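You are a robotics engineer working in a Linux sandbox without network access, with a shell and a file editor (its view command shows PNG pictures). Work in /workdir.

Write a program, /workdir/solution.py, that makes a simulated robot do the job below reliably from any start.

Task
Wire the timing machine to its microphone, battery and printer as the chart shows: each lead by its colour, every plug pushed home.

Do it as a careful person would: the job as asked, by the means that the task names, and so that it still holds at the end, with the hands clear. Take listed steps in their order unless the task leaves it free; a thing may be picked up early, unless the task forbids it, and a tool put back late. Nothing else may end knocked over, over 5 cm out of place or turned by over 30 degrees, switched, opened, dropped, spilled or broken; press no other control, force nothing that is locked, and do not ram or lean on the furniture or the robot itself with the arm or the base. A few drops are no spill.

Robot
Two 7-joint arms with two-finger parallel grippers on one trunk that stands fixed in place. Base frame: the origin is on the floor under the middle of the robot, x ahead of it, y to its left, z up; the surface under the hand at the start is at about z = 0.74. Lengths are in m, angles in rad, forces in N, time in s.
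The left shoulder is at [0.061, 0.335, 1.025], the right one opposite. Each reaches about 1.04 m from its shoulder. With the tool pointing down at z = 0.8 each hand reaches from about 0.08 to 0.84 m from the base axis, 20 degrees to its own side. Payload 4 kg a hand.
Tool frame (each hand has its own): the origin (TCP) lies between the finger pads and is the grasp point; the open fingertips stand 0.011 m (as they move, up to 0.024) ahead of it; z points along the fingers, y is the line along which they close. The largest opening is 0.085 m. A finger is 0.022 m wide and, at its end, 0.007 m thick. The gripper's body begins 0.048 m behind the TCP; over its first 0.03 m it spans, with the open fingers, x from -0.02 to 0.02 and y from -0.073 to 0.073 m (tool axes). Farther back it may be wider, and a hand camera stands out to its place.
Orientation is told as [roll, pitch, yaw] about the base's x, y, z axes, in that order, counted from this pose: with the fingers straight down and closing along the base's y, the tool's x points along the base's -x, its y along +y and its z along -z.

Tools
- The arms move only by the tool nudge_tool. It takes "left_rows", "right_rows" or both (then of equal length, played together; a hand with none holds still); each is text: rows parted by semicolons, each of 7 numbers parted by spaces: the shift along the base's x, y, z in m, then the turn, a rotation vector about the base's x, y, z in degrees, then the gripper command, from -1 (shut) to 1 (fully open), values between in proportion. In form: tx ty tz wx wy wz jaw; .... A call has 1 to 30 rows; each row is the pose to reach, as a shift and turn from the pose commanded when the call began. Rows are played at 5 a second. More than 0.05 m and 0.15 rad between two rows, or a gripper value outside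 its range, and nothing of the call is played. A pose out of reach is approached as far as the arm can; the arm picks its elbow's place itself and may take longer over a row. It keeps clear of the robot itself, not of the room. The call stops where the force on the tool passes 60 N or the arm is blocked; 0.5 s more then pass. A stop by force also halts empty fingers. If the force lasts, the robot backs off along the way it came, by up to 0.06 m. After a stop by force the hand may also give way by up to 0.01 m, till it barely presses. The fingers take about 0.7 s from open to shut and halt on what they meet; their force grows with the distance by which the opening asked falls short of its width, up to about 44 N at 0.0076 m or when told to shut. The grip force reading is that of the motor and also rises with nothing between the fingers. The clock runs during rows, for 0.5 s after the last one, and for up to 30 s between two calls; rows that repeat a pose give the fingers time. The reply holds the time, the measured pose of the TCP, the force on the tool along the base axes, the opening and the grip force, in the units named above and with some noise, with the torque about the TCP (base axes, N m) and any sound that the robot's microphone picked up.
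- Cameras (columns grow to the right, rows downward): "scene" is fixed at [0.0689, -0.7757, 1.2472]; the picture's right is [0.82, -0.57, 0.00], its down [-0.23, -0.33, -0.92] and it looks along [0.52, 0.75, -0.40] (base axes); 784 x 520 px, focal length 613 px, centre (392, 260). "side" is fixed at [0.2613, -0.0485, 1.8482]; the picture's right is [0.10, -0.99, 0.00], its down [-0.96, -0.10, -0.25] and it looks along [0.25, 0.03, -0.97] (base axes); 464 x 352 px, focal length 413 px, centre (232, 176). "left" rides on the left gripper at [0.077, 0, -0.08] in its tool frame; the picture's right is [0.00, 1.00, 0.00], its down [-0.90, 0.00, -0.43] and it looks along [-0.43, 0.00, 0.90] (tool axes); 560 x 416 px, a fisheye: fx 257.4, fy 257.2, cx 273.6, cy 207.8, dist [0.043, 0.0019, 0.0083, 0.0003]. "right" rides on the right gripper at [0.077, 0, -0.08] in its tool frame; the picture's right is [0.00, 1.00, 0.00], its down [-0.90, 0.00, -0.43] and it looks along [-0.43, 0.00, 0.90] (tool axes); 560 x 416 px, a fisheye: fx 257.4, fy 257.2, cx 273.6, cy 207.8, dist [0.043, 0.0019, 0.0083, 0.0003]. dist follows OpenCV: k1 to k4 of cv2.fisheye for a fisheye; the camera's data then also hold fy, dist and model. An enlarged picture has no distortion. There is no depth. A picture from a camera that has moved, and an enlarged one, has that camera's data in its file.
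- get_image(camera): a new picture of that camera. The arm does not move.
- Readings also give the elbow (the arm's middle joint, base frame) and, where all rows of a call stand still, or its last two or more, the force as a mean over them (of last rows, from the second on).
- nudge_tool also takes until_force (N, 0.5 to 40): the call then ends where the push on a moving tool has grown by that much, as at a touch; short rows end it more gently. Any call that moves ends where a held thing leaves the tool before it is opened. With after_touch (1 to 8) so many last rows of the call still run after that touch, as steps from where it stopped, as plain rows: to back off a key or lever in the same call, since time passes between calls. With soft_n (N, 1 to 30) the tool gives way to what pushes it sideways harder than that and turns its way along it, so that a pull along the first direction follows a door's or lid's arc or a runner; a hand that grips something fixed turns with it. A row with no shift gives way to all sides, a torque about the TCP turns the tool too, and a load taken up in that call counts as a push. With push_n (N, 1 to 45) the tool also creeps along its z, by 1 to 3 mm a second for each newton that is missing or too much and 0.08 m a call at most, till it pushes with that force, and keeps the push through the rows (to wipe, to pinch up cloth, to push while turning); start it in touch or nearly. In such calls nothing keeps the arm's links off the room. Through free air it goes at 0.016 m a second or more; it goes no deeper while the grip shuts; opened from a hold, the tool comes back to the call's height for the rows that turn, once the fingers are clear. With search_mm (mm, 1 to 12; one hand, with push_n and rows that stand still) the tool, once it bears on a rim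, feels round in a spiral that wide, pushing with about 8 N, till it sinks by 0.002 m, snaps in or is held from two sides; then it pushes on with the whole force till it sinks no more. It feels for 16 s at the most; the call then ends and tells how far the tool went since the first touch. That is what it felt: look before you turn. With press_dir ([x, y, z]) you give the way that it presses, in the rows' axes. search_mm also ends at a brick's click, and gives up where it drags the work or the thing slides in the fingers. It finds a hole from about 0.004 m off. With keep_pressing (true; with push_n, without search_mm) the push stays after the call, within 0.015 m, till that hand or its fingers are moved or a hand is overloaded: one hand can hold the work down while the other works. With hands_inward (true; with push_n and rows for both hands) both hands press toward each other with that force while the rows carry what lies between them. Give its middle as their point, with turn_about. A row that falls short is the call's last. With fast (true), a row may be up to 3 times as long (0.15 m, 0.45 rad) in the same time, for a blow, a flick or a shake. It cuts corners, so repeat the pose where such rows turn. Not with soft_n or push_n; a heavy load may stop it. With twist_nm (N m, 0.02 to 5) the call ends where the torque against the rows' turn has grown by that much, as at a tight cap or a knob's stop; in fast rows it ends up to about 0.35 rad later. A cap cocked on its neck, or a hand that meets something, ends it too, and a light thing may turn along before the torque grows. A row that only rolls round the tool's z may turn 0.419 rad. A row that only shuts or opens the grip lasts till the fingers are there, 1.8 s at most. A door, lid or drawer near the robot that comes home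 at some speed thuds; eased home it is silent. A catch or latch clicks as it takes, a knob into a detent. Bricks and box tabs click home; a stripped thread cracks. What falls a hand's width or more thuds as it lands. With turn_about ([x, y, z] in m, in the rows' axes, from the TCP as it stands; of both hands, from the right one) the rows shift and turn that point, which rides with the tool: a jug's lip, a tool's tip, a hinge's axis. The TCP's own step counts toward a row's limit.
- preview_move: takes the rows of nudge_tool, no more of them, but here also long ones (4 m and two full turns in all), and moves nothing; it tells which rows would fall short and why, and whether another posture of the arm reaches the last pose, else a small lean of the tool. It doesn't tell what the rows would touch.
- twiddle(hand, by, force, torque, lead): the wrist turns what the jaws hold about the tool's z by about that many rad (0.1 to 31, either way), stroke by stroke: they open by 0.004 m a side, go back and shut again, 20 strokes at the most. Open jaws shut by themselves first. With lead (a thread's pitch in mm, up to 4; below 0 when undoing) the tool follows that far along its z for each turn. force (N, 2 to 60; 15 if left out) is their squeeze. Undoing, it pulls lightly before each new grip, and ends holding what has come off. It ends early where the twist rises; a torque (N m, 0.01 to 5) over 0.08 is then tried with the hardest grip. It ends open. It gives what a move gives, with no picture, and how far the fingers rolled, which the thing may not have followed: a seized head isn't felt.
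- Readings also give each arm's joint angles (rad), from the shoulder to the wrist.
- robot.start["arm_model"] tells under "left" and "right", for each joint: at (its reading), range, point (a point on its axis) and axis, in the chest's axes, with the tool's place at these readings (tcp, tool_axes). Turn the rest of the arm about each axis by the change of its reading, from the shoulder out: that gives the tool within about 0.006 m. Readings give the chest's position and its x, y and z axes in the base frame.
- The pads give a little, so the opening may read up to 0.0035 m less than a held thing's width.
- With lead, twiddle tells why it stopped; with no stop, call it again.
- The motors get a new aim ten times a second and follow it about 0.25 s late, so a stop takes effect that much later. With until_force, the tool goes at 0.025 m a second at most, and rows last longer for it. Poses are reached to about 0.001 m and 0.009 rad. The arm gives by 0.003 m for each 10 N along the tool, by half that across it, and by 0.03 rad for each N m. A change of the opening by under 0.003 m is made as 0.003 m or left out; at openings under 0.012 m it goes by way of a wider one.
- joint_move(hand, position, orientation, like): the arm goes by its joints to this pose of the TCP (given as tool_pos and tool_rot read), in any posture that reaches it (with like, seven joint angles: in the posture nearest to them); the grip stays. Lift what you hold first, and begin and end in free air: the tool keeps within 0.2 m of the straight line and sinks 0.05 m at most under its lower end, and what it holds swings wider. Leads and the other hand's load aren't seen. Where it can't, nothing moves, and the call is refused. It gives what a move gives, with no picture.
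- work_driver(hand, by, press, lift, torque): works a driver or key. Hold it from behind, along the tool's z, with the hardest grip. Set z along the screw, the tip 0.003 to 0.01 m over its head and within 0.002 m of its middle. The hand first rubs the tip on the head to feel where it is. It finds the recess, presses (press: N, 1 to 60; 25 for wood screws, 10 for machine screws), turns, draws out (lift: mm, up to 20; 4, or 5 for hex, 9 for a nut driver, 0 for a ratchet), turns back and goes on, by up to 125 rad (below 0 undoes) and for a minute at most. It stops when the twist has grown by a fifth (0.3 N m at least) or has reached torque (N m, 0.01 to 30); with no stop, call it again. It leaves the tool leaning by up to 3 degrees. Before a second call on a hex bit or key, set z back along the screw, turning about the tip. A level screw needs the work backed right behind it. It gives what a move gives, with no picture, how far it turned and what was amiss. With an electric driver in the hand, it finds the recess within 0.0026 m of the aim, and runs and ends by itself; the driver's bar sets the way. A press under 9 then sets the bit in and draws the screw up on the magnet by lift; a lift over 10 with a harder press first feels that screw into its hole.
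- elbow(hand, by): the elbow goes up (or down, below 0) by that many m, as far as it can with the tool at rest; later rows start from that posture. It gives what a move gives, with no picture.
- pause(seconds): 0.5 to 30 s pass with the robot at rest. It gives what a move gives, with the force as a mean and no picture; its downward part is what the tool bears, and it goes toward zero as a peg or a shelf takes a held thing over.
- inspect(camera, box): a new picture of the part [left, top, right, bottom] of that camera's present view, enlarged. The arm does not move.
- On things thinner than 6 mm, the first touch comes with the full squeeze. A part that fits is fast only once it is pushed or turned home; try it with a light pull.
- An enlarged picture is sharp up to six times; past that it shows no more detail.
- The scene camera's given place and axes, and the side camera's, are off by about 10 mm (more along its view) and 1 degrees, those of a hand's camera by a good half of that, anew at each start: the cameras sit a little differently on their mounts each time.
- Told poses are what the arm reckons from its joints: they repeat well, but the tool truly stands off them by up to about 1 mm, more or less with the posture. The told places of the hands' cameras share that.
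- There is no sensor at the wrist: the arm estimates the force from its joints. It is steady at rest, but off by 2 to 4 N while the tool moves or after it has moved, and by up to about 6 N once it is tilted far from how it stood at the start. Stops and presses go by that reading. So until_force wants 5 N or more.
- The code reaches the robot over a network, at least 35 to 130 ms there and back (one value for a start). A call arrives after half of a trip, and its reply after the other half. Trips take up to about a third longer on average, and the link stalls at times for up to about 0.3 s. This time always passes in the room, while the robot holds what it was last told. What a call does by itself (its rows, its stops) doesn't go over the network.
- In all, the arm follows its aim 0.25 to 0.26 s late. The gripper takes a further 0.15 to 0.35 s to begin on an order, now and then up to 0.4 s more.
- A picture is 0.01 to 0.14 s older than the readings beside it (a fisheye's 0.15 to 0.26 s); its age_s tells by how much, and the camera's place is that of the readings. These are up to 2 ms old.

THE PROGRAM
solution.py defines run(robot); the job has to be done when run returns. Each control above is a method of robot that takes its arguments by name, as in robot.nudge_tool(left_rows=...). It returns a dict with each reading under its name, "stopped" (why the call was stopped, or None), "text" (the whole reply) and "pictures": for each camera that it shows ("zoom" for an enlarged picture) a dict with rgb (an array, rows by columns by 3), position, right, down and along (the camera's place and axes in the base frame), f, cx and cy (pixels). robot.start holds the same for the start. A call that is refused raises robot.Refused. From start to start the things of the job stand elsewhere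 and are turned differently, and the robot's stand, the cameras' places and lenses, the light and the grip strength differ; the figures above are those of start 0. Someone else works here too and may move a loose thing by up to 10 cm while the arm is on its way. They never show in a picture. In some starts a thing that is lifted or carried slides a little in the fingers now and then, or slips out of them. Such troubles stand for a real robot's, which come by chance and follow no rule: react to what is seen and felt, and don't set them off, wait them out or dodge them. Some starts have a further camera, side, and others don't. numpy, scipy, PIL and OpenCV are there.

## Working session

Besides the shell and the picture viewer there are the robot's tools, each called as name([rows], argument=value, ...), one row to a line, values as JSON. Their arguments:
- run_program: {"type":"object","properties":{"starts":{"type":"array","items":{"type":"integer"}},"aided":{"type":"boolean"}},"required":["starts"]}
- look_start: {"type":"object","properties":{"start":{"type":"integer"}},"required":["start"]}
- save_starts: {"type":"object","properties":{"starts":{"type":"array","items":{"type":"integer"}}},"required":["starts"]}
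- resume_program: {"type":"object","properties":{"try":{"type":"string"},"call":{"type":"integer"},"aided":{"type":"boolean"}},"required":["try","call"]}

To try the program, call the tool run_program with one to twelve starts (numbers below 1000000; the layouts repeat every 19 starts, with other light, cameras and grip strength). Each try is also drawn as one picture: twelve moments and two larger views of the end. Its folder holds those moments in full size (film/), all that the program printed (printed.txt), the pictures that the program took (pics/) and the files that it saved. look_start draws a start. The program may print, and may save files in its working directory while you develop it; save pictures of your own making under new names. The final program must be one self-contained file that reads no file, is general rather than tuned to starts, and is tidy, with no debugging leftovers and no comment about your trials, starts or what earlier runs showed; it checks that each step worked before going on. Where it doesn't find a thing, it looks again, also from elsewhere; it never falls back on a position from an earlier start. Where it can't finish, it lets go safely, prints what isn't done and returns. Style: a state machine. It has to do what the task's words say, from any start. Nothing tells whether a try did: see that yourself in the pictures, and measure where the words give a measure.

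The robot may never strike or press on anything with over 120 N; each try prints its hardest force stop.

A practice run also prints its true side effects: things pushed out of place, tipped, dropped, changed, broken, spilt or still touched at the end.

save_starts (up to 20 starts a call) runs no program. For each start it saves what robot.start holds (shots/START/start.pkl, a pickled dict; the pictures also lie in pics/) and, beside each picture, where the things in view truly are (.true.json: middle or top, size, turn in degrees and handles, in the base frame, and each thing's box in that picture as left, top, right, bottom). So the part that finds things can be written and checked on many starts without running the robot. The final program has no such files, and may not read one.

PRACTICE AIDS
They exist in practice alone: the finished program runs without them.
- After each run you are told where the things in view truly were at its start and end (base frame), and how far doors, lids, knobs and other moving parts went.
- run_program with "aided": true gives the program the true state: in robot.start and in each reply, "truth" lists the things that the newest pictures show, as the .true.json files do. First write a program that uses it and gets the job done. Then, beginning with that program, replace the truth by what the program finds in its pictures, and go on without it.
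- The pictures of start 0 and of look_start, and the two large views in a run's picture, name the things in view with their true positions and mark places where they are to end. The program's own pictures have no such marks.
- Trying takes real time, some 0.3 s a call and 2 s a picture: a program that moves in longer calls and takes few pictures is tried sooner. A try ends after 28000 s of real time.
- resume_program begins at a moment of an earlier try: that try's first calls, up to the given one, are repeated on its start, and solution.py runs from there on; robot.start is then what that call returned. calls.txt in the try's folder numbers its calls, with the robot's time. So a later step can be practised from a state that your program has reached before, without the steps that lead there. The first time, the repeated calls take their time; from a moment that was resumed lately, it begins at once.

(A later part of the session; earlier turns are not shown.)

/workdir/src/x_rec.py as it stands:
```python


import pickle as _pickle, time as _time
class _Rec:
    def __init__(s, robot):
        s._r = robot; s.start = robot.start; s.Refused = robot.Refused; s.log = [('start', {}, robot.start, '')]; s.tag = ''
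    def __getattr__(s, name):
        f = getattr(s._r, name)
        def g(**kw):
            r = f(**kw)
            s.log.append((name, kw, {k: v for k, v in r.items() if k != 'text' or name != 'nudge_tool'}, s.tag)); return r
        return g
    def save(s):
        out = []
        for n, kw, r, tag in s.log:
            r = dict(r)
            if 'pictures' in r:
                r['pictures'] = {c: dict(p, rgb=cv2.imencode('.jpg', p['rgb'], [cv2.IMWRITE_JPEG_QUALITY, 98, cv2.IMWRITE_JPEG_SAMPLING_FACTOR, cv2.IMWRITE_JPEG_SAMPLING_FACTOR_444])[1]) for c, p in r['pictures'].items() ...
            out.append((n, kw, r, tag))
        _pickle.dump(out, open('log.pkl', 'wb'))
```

run_program(starts=[0], aided=true)

```text
start 0: the program ran to its end; ended at 6554 s after 4341 calls; force stops 0; side effects: none; picture: runs/008_start0/film.png
truly, at the start (base frame, m): yellow lead middle [0.413, 0.278, 0.743]; yellow plug middle [0.522, 0.316, 0.746], turned -92.0 degrees; yellow plug middle [0.519, 0.232, 0.746], turned -92.0 degrees; blue lead middle [0.414, 0.135, 0.743]; blue plug middle [0.526, 0.153, 0.746], turned -103.0 degrees; blue plug middle [0.508, 0.071, 0.746], turned -103.0 degrees; red lead middle [0.422, -0.05, 0.743]; red plug middle [0.511, 0.018, 0.746], turned -74.0 degrees; red plug middle [0.533, -0.063, 0.746], turned -74.0 degrees; white lead middle [0.43, -0.166, 0.743]; white plug middle [0.536, -0.129, 0.745], turned -93.0 degrees; white plug middle [0.532, -0.213, 0.745], turned -93.0 degrees; green lead middle [0.357, -0.309, 0.742]; green plug middle [0.452, -0.248, 0.746], turned -80.0 degrees; green plug middle [0.467, -0.331, 0.746], turned -80.0 degrees; battery pack middle [0.714, -0.152, 0.775], turned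 -84.0 degrees
truly, at the end (base frame, m): yellow lead middle [0.483, 0.195, 0.759]; yellow plug middle [0.508, 0.314, 0.782], turned -93.0 degrees; yellow plug middle [0.607, 0.109, 0.78], turned -76.0 degrees; blue lead middle [0.499, 0.105, 0.754]; blue plug middle [0.558, 0.229, 0.747], turned -58.0 degrees; blue plug middle [0.621, 0.061, 0.78], turned -78.0 degrees; red lead middle [0.538, -0.073, 0.76]; red plug middle [0.634, 0.012, 0.779], turned -75.0 degrees; red plug middle [0.638, -0.134, 0.78], turned -84.0 degrees; white lead middle [0.53, -0.174, 0.755]; white plug middle [0.587, -0.049, 0.746], turned -63.0 degrees; white plug middle [0.649, -0.265, 0.78], turned -102.0 degrees; green lead middle [0.507, -0.184, 0.752]; green plug middle [0.643, -0.186, 0.78], turned -85.0 degrees; green plug middle [0.488, -0.31, 0.746], turned -170.0 degrees; microphone stand middle [0.578, 0.287, 0.803], turned -93.0 degrees
Not done: yellow lead at microphone SIGNAL; yellow lead at timing machine SIGNAL; blue lead at microphone TURN; white lead at timing machine DATA; green lead at printer 12 V.
```

```bash
cd /workdir; wc -l runs/008_start0/dbg.txt; grep -v "^[0-9]* survey" runs/008_start0/dbg.txt | cut -c1-200 | sed -n '28,150p'
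```

```text
2430 runs/008_start0/dbg.txt
68 locate microphone 5 [ 0.628  0.235 -0.049  0.   ] [5.58  9.519 2.906 0.004] 0.9787 0.1901
68 == SCAN None None None
76 == CHOOSE None None None
76 [(np.float64(5.0), 'yellow', 0), (np.float64(0.0), 'yellow', 1), (np.float64(1.0), 'blue', 0), (np.float64(0.0), 'blue', 1), (np.float64(11.5), 'red', 0), (np.float64(1.5), 'red', 1), (np.float64(1
76 == INSPECT yellow 1 right
78 locate timing machine 9 [0.633 0.039 0.054 0.   ] [ 0.299  1.07  -0.468  0.144] 0.9645 0.4208
81 overhead [ 0.523  0.231  0.746 -0.037  0.01 ] 0.9441 True
82 == GRASP yellow 1 right
86 two views [ 0.523  0.232  0.746 -0.043  0.051] [ 0.263  0.229 -0.131 -6.66  41.48 ] 0.7787
89 descend [-0.247  0.613  0.04 ] [0.58 0.33 0.52]
91 closed 0.013 [ 0.524  0.232  0.746 -0.048 -0.029] [  0.731   0.905  -0.001   0.749 -80.117] 1.0000
91 == CARRY yellow 1 right
94 carried 0.013 [ 0.8   -0.682  0.278] [ 2.73 -0.57  1.26]
94 == AIM yellow 1 right
95 aim plug [ -0.058  -0.029  -0.117  -0.021 -16.095] 1.0000 socket [0.051 0.754 0.246] 0.9935
99 placed [-0.343  0.002  0.467] [ 0.361  0.329  0.291  2.461 -0.787]
99 == PUSH yellow 1 right
100   push -2.0 [0.22  0.509] [0.586 0.469 1.14 ] 
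101   push -0.6 [0.244 0.209] [1.057 0.463 1.6  ] 
102   push 1.1 [-0.054  0.109] [ 0.287 -0.056  1.56 ] 
103   push 2.4 [0.527 0.009] [0.642 0.015 1.45 ] 
104   push 3.3 [ 0.326 -1.084] [2.168 0.272 1.68 ] 
105   push 5.1 [-0.23  -1.454] [3.104 0.542 3.53 ] 
106   push 8.9 [ 0.021 -0.884] [1.958 0.835 4.07 ] 
107   push 11.5 [ 0.074 -1.031] [1.971 1.255 3.1  ] 
108   push 12.7 [ 0.157 -1.078] [3.989 2.997 2.06 ] 
109   push 16.0 [ 0.149 -0.902] [4.283 3.983 2.87 ] 
110   push 17.2 [ 0.183 -1.179] [3.933 3.631 2.99 ] 
111   push 18.2 [ 0.119 -0.995] [7.041 4.974 1.15 ] 
112   push 18.6 [ 0.097 -0.995] [8.163 5.524 0.79 ] 
113   push 19.5 [-0.008 -0.819] [9.325 6.081 0.07 ] 
114   push 20.4 [ 0.219 -0.965] [10.282  6.921 -0.33 ] 
115   push 21.8 [ 0.443 -0.665] [11.099  6.836 -0.83 ] 
116   push 21.8 [ 0.443 -0.665] [12.744  7.267 -2.33 ] 
117   push 23.3 [ 0.96  -0.665] [12.585  7.105 -3.14 ] 
118   push 24.3 [ 1.085 -1.01 ] [12.833  6.501 -3.02 ] 
119   push 25.8 [ 1.58 -0.81] [12.717  5.836 -2.59 ] 
120   push 27.4 [ 1.792 -0.71 ] [12.396  5.093 -2.13 ] 
121   push 29.8 [ 2.476 -0.31 ] [12.24  4.45 -1.83] 
122   push 30.3 [ 2.648 -0.31 ] [13.472  4.814 -2.24 ] 
123   push 30.9 [ 2.669 -0.31 ] [14.431  4.401 -2.27 ] 
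124   push 32.9 [ 3.487 -0.532] [14.858  4.157 -2.6  ] 
125   push 33.6 [ 3.603 -0.409] [16.226  4.253 -2.53 ] 
126   push 34.3 [ 3.864 -0.409] [17.366  3.86  -2.81 ] 
127   push 38.2 [ 5.003 -0.515] [12.31  0.21 -1.8 ] 
128 == PUT_DOWN yellow 1 right
131 == CHOOSE yellow 1 right
131 [(np.float64(1.0), 'yellow', 0), (np.float64(3.0), 'yellow', 1), (np.float64(1.0), 'blue', 0), (np.float64(0.0), 'blue', 1), (np.float64(11.5), 'red', 0), (np.float64(1.5), 'red', 1), (np.float64(
131 == INSPECT blue 1 right
134 NOT LOCATED timing machine None
138 search 0.1200 timing machine 0.7300 [0.6   0.034 0.143 0.001]
142 locate timing machine 8 [0.601 0.035 0.14  0.   ] [ 1.071  1.273 -2.592  0.211] 0.7794 0.3745
145 overhead [ 0.519  0.068  0.746 -0.222  0.01 ] 1.0000 True
146 == GRASP blue 1 right
150 two views [ 0.519  0.068  0.747 -0.232 -0.055] [ -0.338   0.146   0.482  -9.975 -64.187] 0.6231
153 descend [-0.076 -0.555 -0.16 ] [ 1.12 -1.36  0.9 ]
155 closed 0.015 [ 0.52   0.068  0.747 -0.237 -0.032] [ 0.745 -0.506 -0.162 -0.042 22.373] 0.7500
155 == CARRY blue 1 right
158 carried 0.015 [ 0.353  0.047 -0.198] [0.34 0.11 1.06]
158 == AIM blue 1 right
159 aim plug [ 0.736  0.172 -0.212  0.145 23.014] 0.8310 socket [0.095 0.359 0.35 ] 0.9866
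160 placed [-0.197 -0.068  0.126] [-0.199 -0.058  0.188 -0.797 -4.775]
160 == PUSH blue 1 right
161   push -1.3 [ 0.117 -0.188] [-0.148  0.455 -0.37 ] 
162   push 0.1 [0.02  0.412] [-0.187  0.107 -0.47 ] 
163   push 1.6 [0.009 0.412] [-1.103  1.347 -0.31 ] 
164   push 2.7 [ 0.053 -0.435] [ 0.053 -0.129  1.19 ] 
165   push 3.6 [-0.114 -0.529] [1.661 0.25  1.81 ] 
166   push 4.1 [-0.011 -0.529] [ 2.857 -0.08   1.64 ] 
167   push 7.6 [ 0.359 -0.252] [5.213 0.153 2.08 ] 
168   push 8.0 [ 0.321 -0.199] [6.752 0.259 1.71 ] 
169   push 8.2 [ 0.422 -0.347] [8.765 0.995 0.92 ] 
170   push 8.2 [ 0.422 -0.393] [9.644 1.356 0.64 ] 
171   push 8.7 [ 0.396 -0.294] [12.444  2.586 -1.3  ] 
172   push 10.7 [ 1.024 -0.193] [10.586  1.233  1.07 ] 
173   push 10.8 [ 1.109 -0.162] [13.153  2.032  0.25 ] 
174   push 13.6 [ 1.552 -0.393] [10.938  1.436  0.78 ] 
175   push 13.7 [ 1.609 -0.262] [13.028  1.787  1.04 ] 
176   push 16.3 [ 2.352 -0.392] [11.795  0.284 -0.63 ] 
177   push 17.8 [ 2.877 -0.315] [12.282 -0.279  0.29 ] 
178   push 17.8 [ 2.877 -0.315] [14.098 -0.    -1.32 ] 
179   push 20.2 [ 3.249 -0.191] [11.985 -0.803 -0.44 ] 
180   push 20.2 [ 3.234 -0.161] [12.704 -0.288  0.35 ] 
181   push 22.3 [ 3.473 -0.515] [12.801  0.112 -0.67 ] 
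182 == PUT_DOWN blue 1 right
185 == CHOOSE blue 1 right
185 [(np.float64(1.0), 'yellow', 0), (np.float64(3.0), 'yellow', 1), (np.float64(1.0), 'blue', 0), (np.float64(3.0), 'blue', 1), (np.float64(1.7), 'red', 0), (np.float64(1.5), 'red', 1), (np.float64(1
185 == INSPECT yellow 0 left
190 locate microphone 5 [ 0.628  0.236 -0.046  0.   ] [0.496 0.765 2.714 0.028] 0.9716 0.2974
193 overhead [0.527 0.315 0.746 0.949 0.007] 0.9403 True
194 == GRASP yellow 0 left
198 two views [ 0.527  0.315  0.747  0.945 -0.104] [  -0.639   -0.43     0.28    -4.605 -111.179] 0.8376
201 descend [-0.114  0.477 -0.388] [ 2.54 -0.88 -0.01]
203 closed 0.013 [ 0.526  0.315  0.747  0.94  -0.076] [-0.153  0.103 -0.05  -1.108 28.312] 0.9412
203 == CARRY yellow 0 left
206 carried 0.013 [-0.178 -0.335  0.254] [ 3.04 -0.45 -0.1 ]
206 == AIM yellow 0 left
207 aim plug [ 0.208 -0.133 -0.046  0.277  5.15 ] 0.9400 socket [-0.015 -0.225  0.014] 0.9057
209 placed [-0.107  0.117 -0.211] [-0.107  0.125 -0.135 -0.279 -2.526]
209 == PUSH yellow 0 left
210   push -1.4 [ 0.349 -0.11 ] [-0.342  0.034  0.47 ] 
211   push -0.0 [-0.485 -0.01 ] [-0.059 -0.243  0.8  ] 
212   push 0.8 [-0.021 -0.555] [ 2.044 -0.035  1.39 ] 
213   push 2.9 [-0.124 -1.6  ] [2.888 0.754 1.01 ] 
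214   push 4.8 [-0.236 -1.5  ] [0.974 0.576 1.01 ] 
215   push 7.0 [-0.234 -1.8  ] [-0.102  0.476  0.28 ] 
216   push 8.8 [-0.051 -1.368] [ 4.239 -0.314 -1.1  ] 
217   push 9.2 [ 0.027 -1.413] [ 6.672  0.319 -2.05 ] 
218   push 10.0 [-0.137 -0.835] [ 8.644  0.981 -1.59 ] 
219   push 11.0 [-0.189 -0.78 ] [ 9.954  0.581 -0.24 ] 
220   push 11.8 [-0.176 -0.535] [12.387  0.143 -3.31 ] 
221   push 14.0 [-0.274 -0.213] [12.946 -0.902 -1.59 ] 
222   push 15.4 [ 0.113 -0.435] [12.241 -1.906 -2.23 ] 
223   push 16.2 [ 0.005 -0.08 ] [12.862 -0.816 -1.61 ] 
224   push 16.8 [ 0.237 -0.102] [13.733 -0.826 -1.64 ] 
225   push 16.8 [ 0.191 -0.047] [16.094 -1.657 -2.49 ] 
226   push 16.9 [0.195 0.009] [21.186 -2.453 -5.76 ] 
227   push 18.9 [0.143 0.309] [18.859 -3.441 -7.11 ] 
228   push 21.1 [0.554 0.253] [18.634 -3.542 -7.23 ] 
229   push 21.1 [0.559 0.209] [20.694 -3.717 -8.23 ] 
230   push 21.2 [0.563 0.209] [23.174 -3.662 -8.9  ] 
231   push 23.6 [0.697 0.02 ] [22.328 -4.852 -7.45 ] 
232   push 30.2 [-0.336  0.02 ] [14.753 -2.75  -4.22 ] 
```

View /workdir/runs/008_start0/film.png

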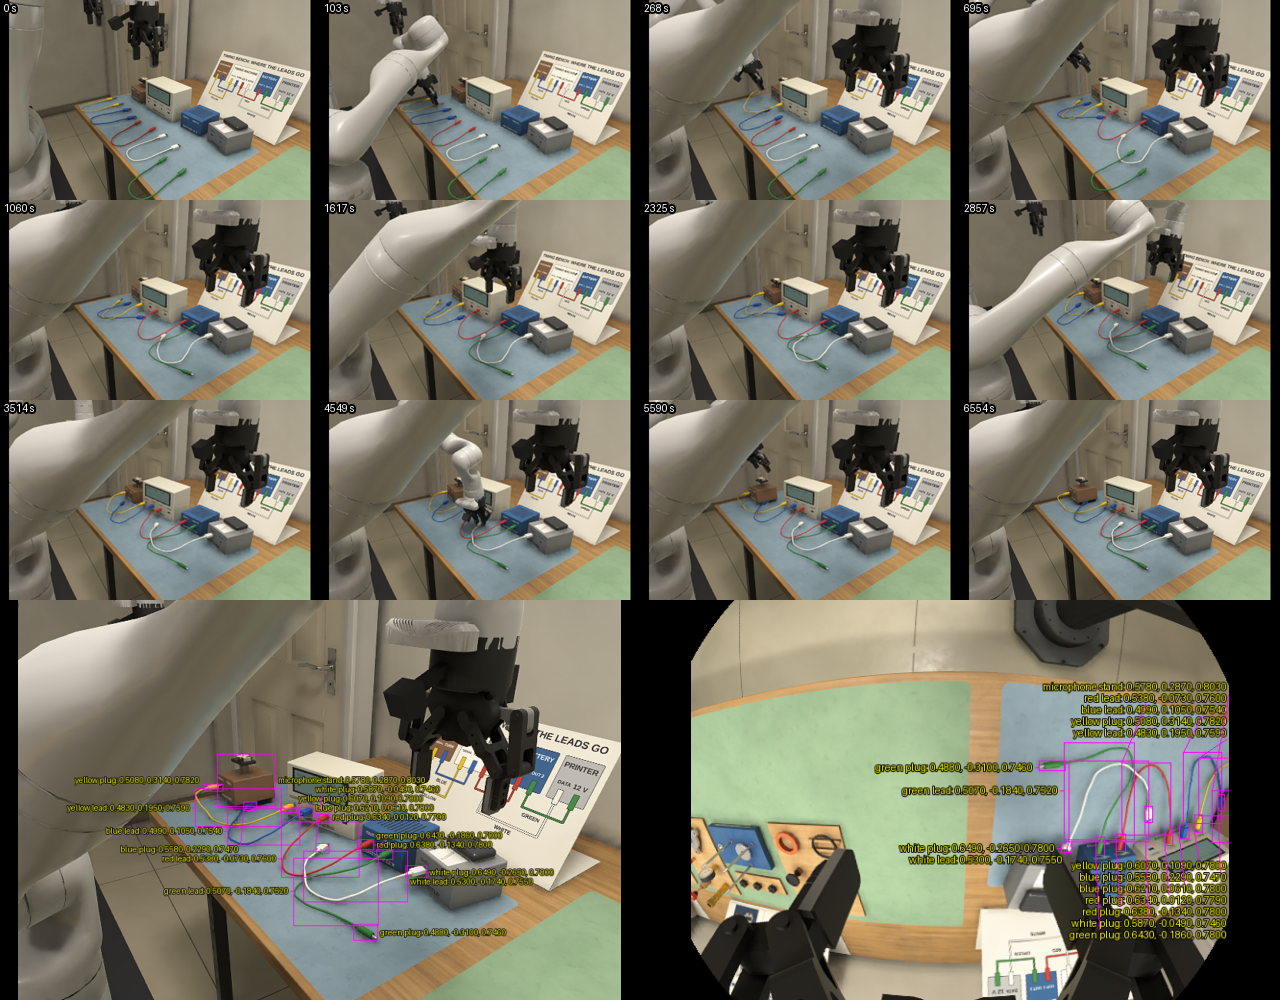

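```bash
cd /workdir; ls; wc -l src/*; cat mk.sh; cat src/a_core.py src/b_front.py
```

```text
ba0.py
ba1.py
ba2.py
base0.py
cal0.pkl
dev.py
exp1.py
exp2.py
exp3.py
mk.sh
pics
runs
sheet.py
shots
show.py
solution.py
src
start0
t1.py
t10.py
t11.py
t12.py
t13.py
t2.py
t3.py
t4.py
t5.py
t6.py
t7.py
t8.py
t9.py
v
viz.py
   78 src/a_core.py
  211 src/b_front.py
  291 src/c_plug.py
  149 src/d_hand.py
  166 src/e_bench.py
  452 src/f_job.py
   22 src/x_collect.py
   20 src/x_rec.py
   25 src/x_run.py
 1414 total
#!/bin/sh
cd /workdir; cat src/[a-f]_*.py src/x_rec.py src/x_run.py "$@" > solution.py; python -c "import solution"
from dataclasses import dataclass
from enum import Enum, auto

import cv2
import numpy as np
from scipy.optimize import least_squares
from scipy.spatial.transform import Rotation

TABLE = 0.74
UP = np.array([0.0, 0.0, 1.0])
FINGERS_DOWN = np.diag([-1.0, 1.0, -1.0])
CAMERA_PLACE = np.array([0.077, 0.0, -0.08])
CAMERA_AXES = np.array([[0.0, 1.0, 0.0], [-0.9026, 0.0, -0.4305], [-0.4305, 0.0, 0.9026]])


def heading(yaw):
    return np.array([np.cos(yaw), np.sin(yaw), 0.0])


def leftward(yaw):
    return np.array([-np.sin(yaw), np.cos(yaw), 0.0])


def wrap(angle):
    return (angle + np.pi) % (2 * np.pi) - np.pi


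def turned(yaw, rise=0.0, roll=0.0):
    """Axes (ahead, left, up) as columns, after a roll, a rise of the nose and a yaw."""
    return Rotation.from_euler("xyz", [roll, -rise, yaw]).as_matrix()


def tool_axes(yaw, tilt=0.0, roll=0.0):
    """Tool axes with the fingers swung forward from the vertical by tilt."""
    return turned(yaw, tilt, roll) @ FINGERS_DOWN


class View:
    """A picture of a hand camera, placed by the tool's pose and the camera's mount error."""

    def __init__(self, picture, tcp, axes, mount):
        self.picture, self.rgb = picture, picture["rgb"]
        self.tcp, self.axes = tcp, axes
        self.remount(mount)

    def remount(self, mount):
        self.eye = self.tcp + self.axes @ (CAMERA_PLACE + mount[:3] @ CAMERA_AXES)
        self.frame = Rotation.from_rotvec(mount[3:]).as_matrix().T @ CAMERA_AXES @ self.axes.T
        return self

    def project(self, points):
        p = self.picture
        c = (np.asarray(points) - self.eye) @ self.frame.T
        if p.get("model") == "fisheye":
            r = np.maximum(np.hypot(c[..., 0], c[..., 1]), 1e-9)
            t = np.arctan2(r, c[..., 2])
            scale = t * np.polyval([*p["dist"][::-1], 1.0], t * t) / r
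        else:
            scale = 1.0 / np.maximum(c[..., 2], 1e-6)
        return np.stack([p["f"] * scale * c[..., 0] + p["cx"],
                         p.get("fy", p["f"]) * scale * c[..., 1] + p["cy"]], -1)

    def footprint(self, point):
        """The size of a pixel at a point."""
        return (point - self.eye) @ self.frame[2] / self.picture["f"]

    def holds(self, pixels, margin=0):
        rows, columns = self.rgb.shape[:2]
        return np.all((pixels >= margin) & (pixels <= [columns - 1 - margin, rows - 1 - margin]), -1)

    def sample(self, points, image=None):
        """The picture's values at a two-dimensional grid of points."""
        return lookup(self.rgb if image is None else image, self.project(points))


def lookup(image, pixels):
    pixels = np.clip(pixels, -1e4, 1e4).astype(np.float32)
    return cv2.remap(image, pixels[..., 0], pixels[..., 1], cv2.INTER_LINEAR, borderMode=cv2.BORDER_REPLICATE)


# ---------------------------------------------------------------- the devices

SOCKET_HEIGHT = 0.040
LABEL_HEIGHT, TITLE_HEIGHT = 0.0571, 0.0139
LABEL_WIDTHS = {"SIGNAL": 0.0363, "TURN": 0.0271, "12 V": 0.0197, "DATA": 0.0259,
                "OUT 1": 0.0289, "OUT 2": 0.0289}
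LETTER_WIDTHS = {" ": 28, "I": 28, "1": 56, "2": 56, "L": 61, "T": 61, "E": 67, "P": 67, "S": 67, "V": 67,
                 "Y": 67, "G": 78, "O": 78, "M": 83}
HOLES = {"SIGNAL": (0.0073,), "TURN": (0.0128, 0.0088), "DATA": (0.0128, 0.0053)}
BARREL_HOLE = (0.0063,)
HOLE_GREY, RIM_GREY, RIM_WIDTH = 34, 108, 0.0006
GRAIN = 0.0001


class Device:
    """A box with sockets in its front. Its pose is x, y, yaw and lift of the front's middle."""

    def __init__(self, name, size, title, labels, pitch, face_grey, ink_grey):
        self.name, self.size, self.labels = name, np.array(size), labels
        self.offsets = {label: (i - (len(labels) - 1) / 2) * pitch for i, label in enumerate(labels)}
        self.pose = None
        self.marks = []
        self.half = size[0] / 2 - 0.005
        self.drawing = np.full((round(0.066 / GRAIN), round(2 * self.half / GRAIN)), face_grey, np.float32)
        for label, across in self.offsets.items():
            self._draw_socket(label, across)
            self._draw_word(label, across, LABEL_HEIGHT, LABEL_WIDTHS[label], 0.0071, ink_grey)
        self._draw_word(title[0], 0.0, TITLE_HEIGHT, *title[1:], ink_grey)

    def _draw_socket(self, label, across):
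        rows, columns = np.indices(self.drawing.shape)
        du = (columns + 0.5) * GRAIN - self.half - across
        dz = 0.070 - (rows + 0.5) * GRAIN - SOCKET_HEIGHT
        hole = HOLES.get(label, BARREL_HOLE)
        if len(hole) == 1:
            outside = np.hypot(du, dz) - hole[0] / 2
        else:
            outside = np.maximum(abs(du) - hole[0] / 2, abs(dz) - hole[1] / 2)
        self.drawing[outside < RIM_WIDTH] = RIM_GREY
        self.drawing[outside < 0] = HOLE_GREY
        self.marks.append((label, across, SOCKET_HEIGHT, hole[0] / 2 + 0.003, hole[-1] / 2 + 0.003))

    def _draw_word(self, text, across, height, width, letter_height, grey):
        letters = []
        for letter in text:
            sheet = np.zeros((160, 160), np.uint8)
            cv2.putText(sheet, letter, (20, 120), cv2.FONT_HERSHEY_SIMPLEX, 3.0, 255, 12, cv2.LINE_AA)
            left, top, wide, high = cv2.boundingRect(sheet)
            margin = 0 if letter in "ATVY" else 6
            glyph = sheet[top:top + high, left:left + wide] if wide else sheet
            glyph = cv2.resize(glyph, (LETTER_WIDTHS.get(letter, 72) - 2 * margin, 70))
            letters.append(np.pad(glyph, ((0, 0), (margin, margin))))
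        sheet = np.hstack(letters)
        left, _, wide, _ = cv2.boundingRect(sheet)
        columns, rows = round(width / GRAIN), round(letter_height / GRAIN)
        ink = cv2.resize(sheet[:, left:left + wide], (columns, rows)) / 255.0
        left = round((across + self.half) / GRAIN - columns / 2)
        top = round((0.070 - height) / GRAIN - rows / 2)
        patch = self.drawing[top:top + rows, left:left + columns]
        patch += (grey - patch) * ink
        self.marks.append((None, across, height, width / 2 + 0.0015, letter_height / 2 + 0.003))

    def expected(self, across, height, blur):
        """The front's grey values on a grid."""
        small = cv2.resize(self.drawing, None, fx=0.5, fy=0.5, interpolation=cv2.INTER_AREA)
        small = cv2.GaussianBlur(small, (0, 0), blur / (2 * GRAIN))
        pixels = np.stack([across + self.half, 0.070 - height], -1) / (2 * GRAIN) - 0.5
        return lookup(small, np.clip(pixels, 0, np.array(small.shape[::-1]) - 1))

    def point(self, across, height, pose=None):
        x, y, yaw, lift = self.pose if pose is None else pose
        return (np.array([x, y, TABLE + lift]) - np.multiply.outer(across, leftward(yaw))
                + np.multiply.outer(height, UP))

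    def socket(self, label):
        return self.point(self.offsets[label], SOCKET_HEIGHT)

    def corners(self):
        ahead = heading(self.pose[2]) * self.size[1]
        return np.array([self.point(u * self.size[0] / 2, z * self.size[2]) + d * ahead
                         for u in (-1, 1) for z in (0, 1) for d in (0, 1)])

    def distance(self, points):
        """How far points are from the box (zero inside it)."""
        local = (points - self.point(0.0, 0.0)) @ turned(self.pose[2])
        middle = np.array([self.size[1], 0.0, self.size[2]]) / 2
        return np.linalg.norm(np.maximum(abs(local - middle) - self.size[[1, 0, 2]] / 2, 0), axis=-1)

    def has_colour(self, rgb):
        red, _, blue = np.log(np.maximum(rgb, 1.0))
        warmth = red - blue
        return {"microphone": warmth > 0.15, "battery": warmth < -0.4}.get(self.name, abs(warmth) < 0.45)

    def search(self, view):
        """The best match of the whole front anywhere in a view: (likeness, pose)."""
        step, slack = 0.0015, 5
        grey = cv2.GaussianBlur(cv2.cvtColor(view.rgb, cv2.COLOR_RGB2GRAY).astype(np.float32), (0, 0), 0.7)
        across = np.arange(-self.half, self.half, step)
        heights = np.arange(0.066, 0.006, -step)
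        pattern = detail(self.expected(*np.meshgrid(across, heights), 0.0013), 5)
        u, z = np.meshgrid(np.arange(-0.42, 0.42, step), 0.066 - step * np.arange(-slack, len(heights) + slack))
        spread = np.dstack(np.meshgrid(np.arange(u.shape[1] - 4) / 4, np.arange(u.shape[0] - 2) / 2))
        matches = []
        for yaw in np.arange(-0.8, 0.8, 0.016 / self.size[0]):
            for distance in np.arange(0.08, 0.66, 0.012):
                pose = (*(view.eye + distance * heading(yaw))[:2], yaw, 0.0)
                pixels = view.project(self.point(u[::2, ::4], z[::2, ::4], pose)).astype(np.float32)
                strip = detail(lookup(grey, lookup(pixels, spread)), 5)
                _, score, _, (column, row) = cv2.minMaxLoc(cv2.matchTemplate(strip, pattern, cv2.TM_CCOEFF_NORMED))
                ray = self.point(u[0, column] + self.half, SOCKET_HEIGHT + (slack - row) * step, pose) - view.eye
                middle = view.eye + ray * (TABLE + SOCKET_HEIGHT - view.eye[2]) / ray[2]
                matches.append((score, np.array([*middle[:2], yaw, 0.0])))
        best, tried = (0.0, None), []
        for score, pose in sorted(matches, key=lambda match: -match[0])[:100]:
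            if len(tried) == 5 or any(np.hypot(*(pose - other)[:2]) < 0.02 for other in tried):
                continue
            tried.append(pose)
            found = self.follow(view, pose, leeway=0.004)
            if found is not None and self.likeness(view, found[0]) > best[0]:
                best = (self.likeness(view, found[0]), found[0])
        return best

    def likeness(self, view, pose):
        """How well the whole front at a pose agrees with a view, up to 1."""
        step = 0.0005
        u, z = np.meshgrid(np.arange(-self.half, self.half, step), np.arange(0.066, 0.006, -step))
        face = view.sample(self.point(u, z, pose))
        if not self.has_colour(np.median(face.reshape(-1, 3), 0)):
            return 0.0
        grey = cv2.GaussianBlur(cv2.cvtColor(face, cv2.COLOR_RGB2GRAY).astype(np.float32), (0, 0), 0.0012 / step)
        pattern = self.expected(u, z, 0.0013)
        return float(cv2.matchTemplate(detail(grey, 15), detail(pattern, 15), cv2.TM_CCOEFF_NORMED)[0, 0])

    def spot(self, view, pose, mark, reach):
        """Where on the front a view shows a mark, as a point, or None if it doesn't."""
        label, across, height, half_width, half_height = mark
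        step = 0.00025
        extra, wide, high = round(reach / step), round(half_width / step), round(half_height / step)
        u, z = np.meshgrid(across + step * np.arange(-wide - extra, wide + extra + 1),
                           height - step * np.arange(-high - extra, high + extra + 1))
        inner = np.s_[extra:-extra, extra:-extra]
        blur = 0.0002 if label else 0.0008
        footprint = view.footprint(self.point(across, height, pose))
        pattern = self.expected(u[inner], z[inner], np.hypot(blur, 0.8 * footprint))
        patch = cv2.cvtColor(view.sample(self.point(u, z, pose)), cv2.COLOR_RGB2GRAY).astype(np.float32)
        scores = cv2.matchTemplate(cv2.GaussianBlur(patch, (0, 0), blur / step), pattern, cv2.TM_CCOEFF_NORMED)
        _, score, _, (column, row) = cv2.minMaxLoc(scores)
        self.score = score  #DBG
        if score < 0.75 or not 0 < min(row, column) <= max(row, column) < 2 * extra:
            return None
        du = column - extra + vertex(*scores[row, column - 1:column + 2])
        dz = row - extra + vertex(*scores[row - 1:row + 2, column])
        return self.point(across + du * step, height - dz * step, pose)

    def sight(self, view, pose, reach):
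        """The marks that a view shows near a pose: rows of across, height, column, row, is a socket."""
        spots = [(mark, self.spot(view, pose, mark, reach)) for mark in self.marks]
        return np.array([(*mark[1:3], *view.project(point), mark[0] is not None)
                         for mark, point in spots if point is not None]).reshape(-1, 5)

    def socket_in(self, view, label):
        """A socket's middle as a view through the fingers shows it, or None."""
        _, across, height, half_width, half_height = next(mark for mark in self.marks if mark[0] == label)
        point = self.spot(view, self.pose, (label, across, height, half_width - 0.0016, half_height - 0.0016), 0.004)
        if point is None:
            return None
        ray = point - view.eye
        return view.eye + ray * ((self.socket(label) - view.eye) @ ray) / (ray @ ray)

    def misfit(self, view, seen, pose):
        """How far the marks seen lie from where a pose puts them, in units of their accuracy."""
        points = self.point(seen[:, 0], seen[:, 1], pose)
        metres = np.linalg.norm(points - view.eye, axis=1) / view.picture["f"]
        accuracy = np.where(seen[:, 4:] > 0, [0.00012, 0.00012], [0.0006, 0.0003])
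        return ((view.project(points) - seen[:, 2:4]) * metres[:, None] / accuracy).ravel()

    def follow(self, view, pose, reaches=(0.008, 0.003), leeway=0.0002):
        """Refine a pose on a view. Returns the pose and the marks seen, or None if too few show."""
        for reach in reaches:
            seen = self.sight(view, pose, reach)
            if len(seen) < 2 or np.ptp(seen[:, 0]) < 0.02:
                return None
            pose = least_squares(lambda p: np.append(self.misfit(view, seen, p), p[3] / leeway), pose,
                                 loss="soft_l1", x_scale=[0.001, 0.001, 0.02, 0.001]).x
        return pose, seen


def detail(grey, scale):
    """A grey picture without its shading and long level edges, and with strong contrasts held down."""
    logs = np.log(grey + 10.0)
    return np.tanh((logs - cv2.blur(logs, (6 * scale + 1, 1))) / 0.25)


def vertex(before, at, after):
    """Where the parabola through three equally spaced values peaks, from the middle one."""
    return 0.5 * (before - after) / min(before - 2 * at + after, -1e-9)


def make_devices():
    devices = [
        Device("microphone", (0.112, 0.112, 0.114), ("MICROPHONE", 0.0672, 0.0071),
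               ("SIGNAL", "TURN"), 0.052, 62, 135),
        Device("timing machine", (0.204, 0.110, 0.142), ("TIMING MACHINE", 0.0930, 0.0082),
               ("SIGNAL", "TURN", "12 V", "DATA"), 0.050, 135, 30),
        Device("battery", (0.112, 0.120, 0.070), ("BATTERY 12 V", 0.0772, 0.0082),
               ("OUT 1", "OUT 2"), 0.052, 61, 150),
        Device("printer", (0.112, 0.120, 0.094), ("PRINTER", 0.0492, 0.0082),
               ("DATA", "12 V"), 0.052, 82, 30)]
    return {device.name: device for device in devices}
```

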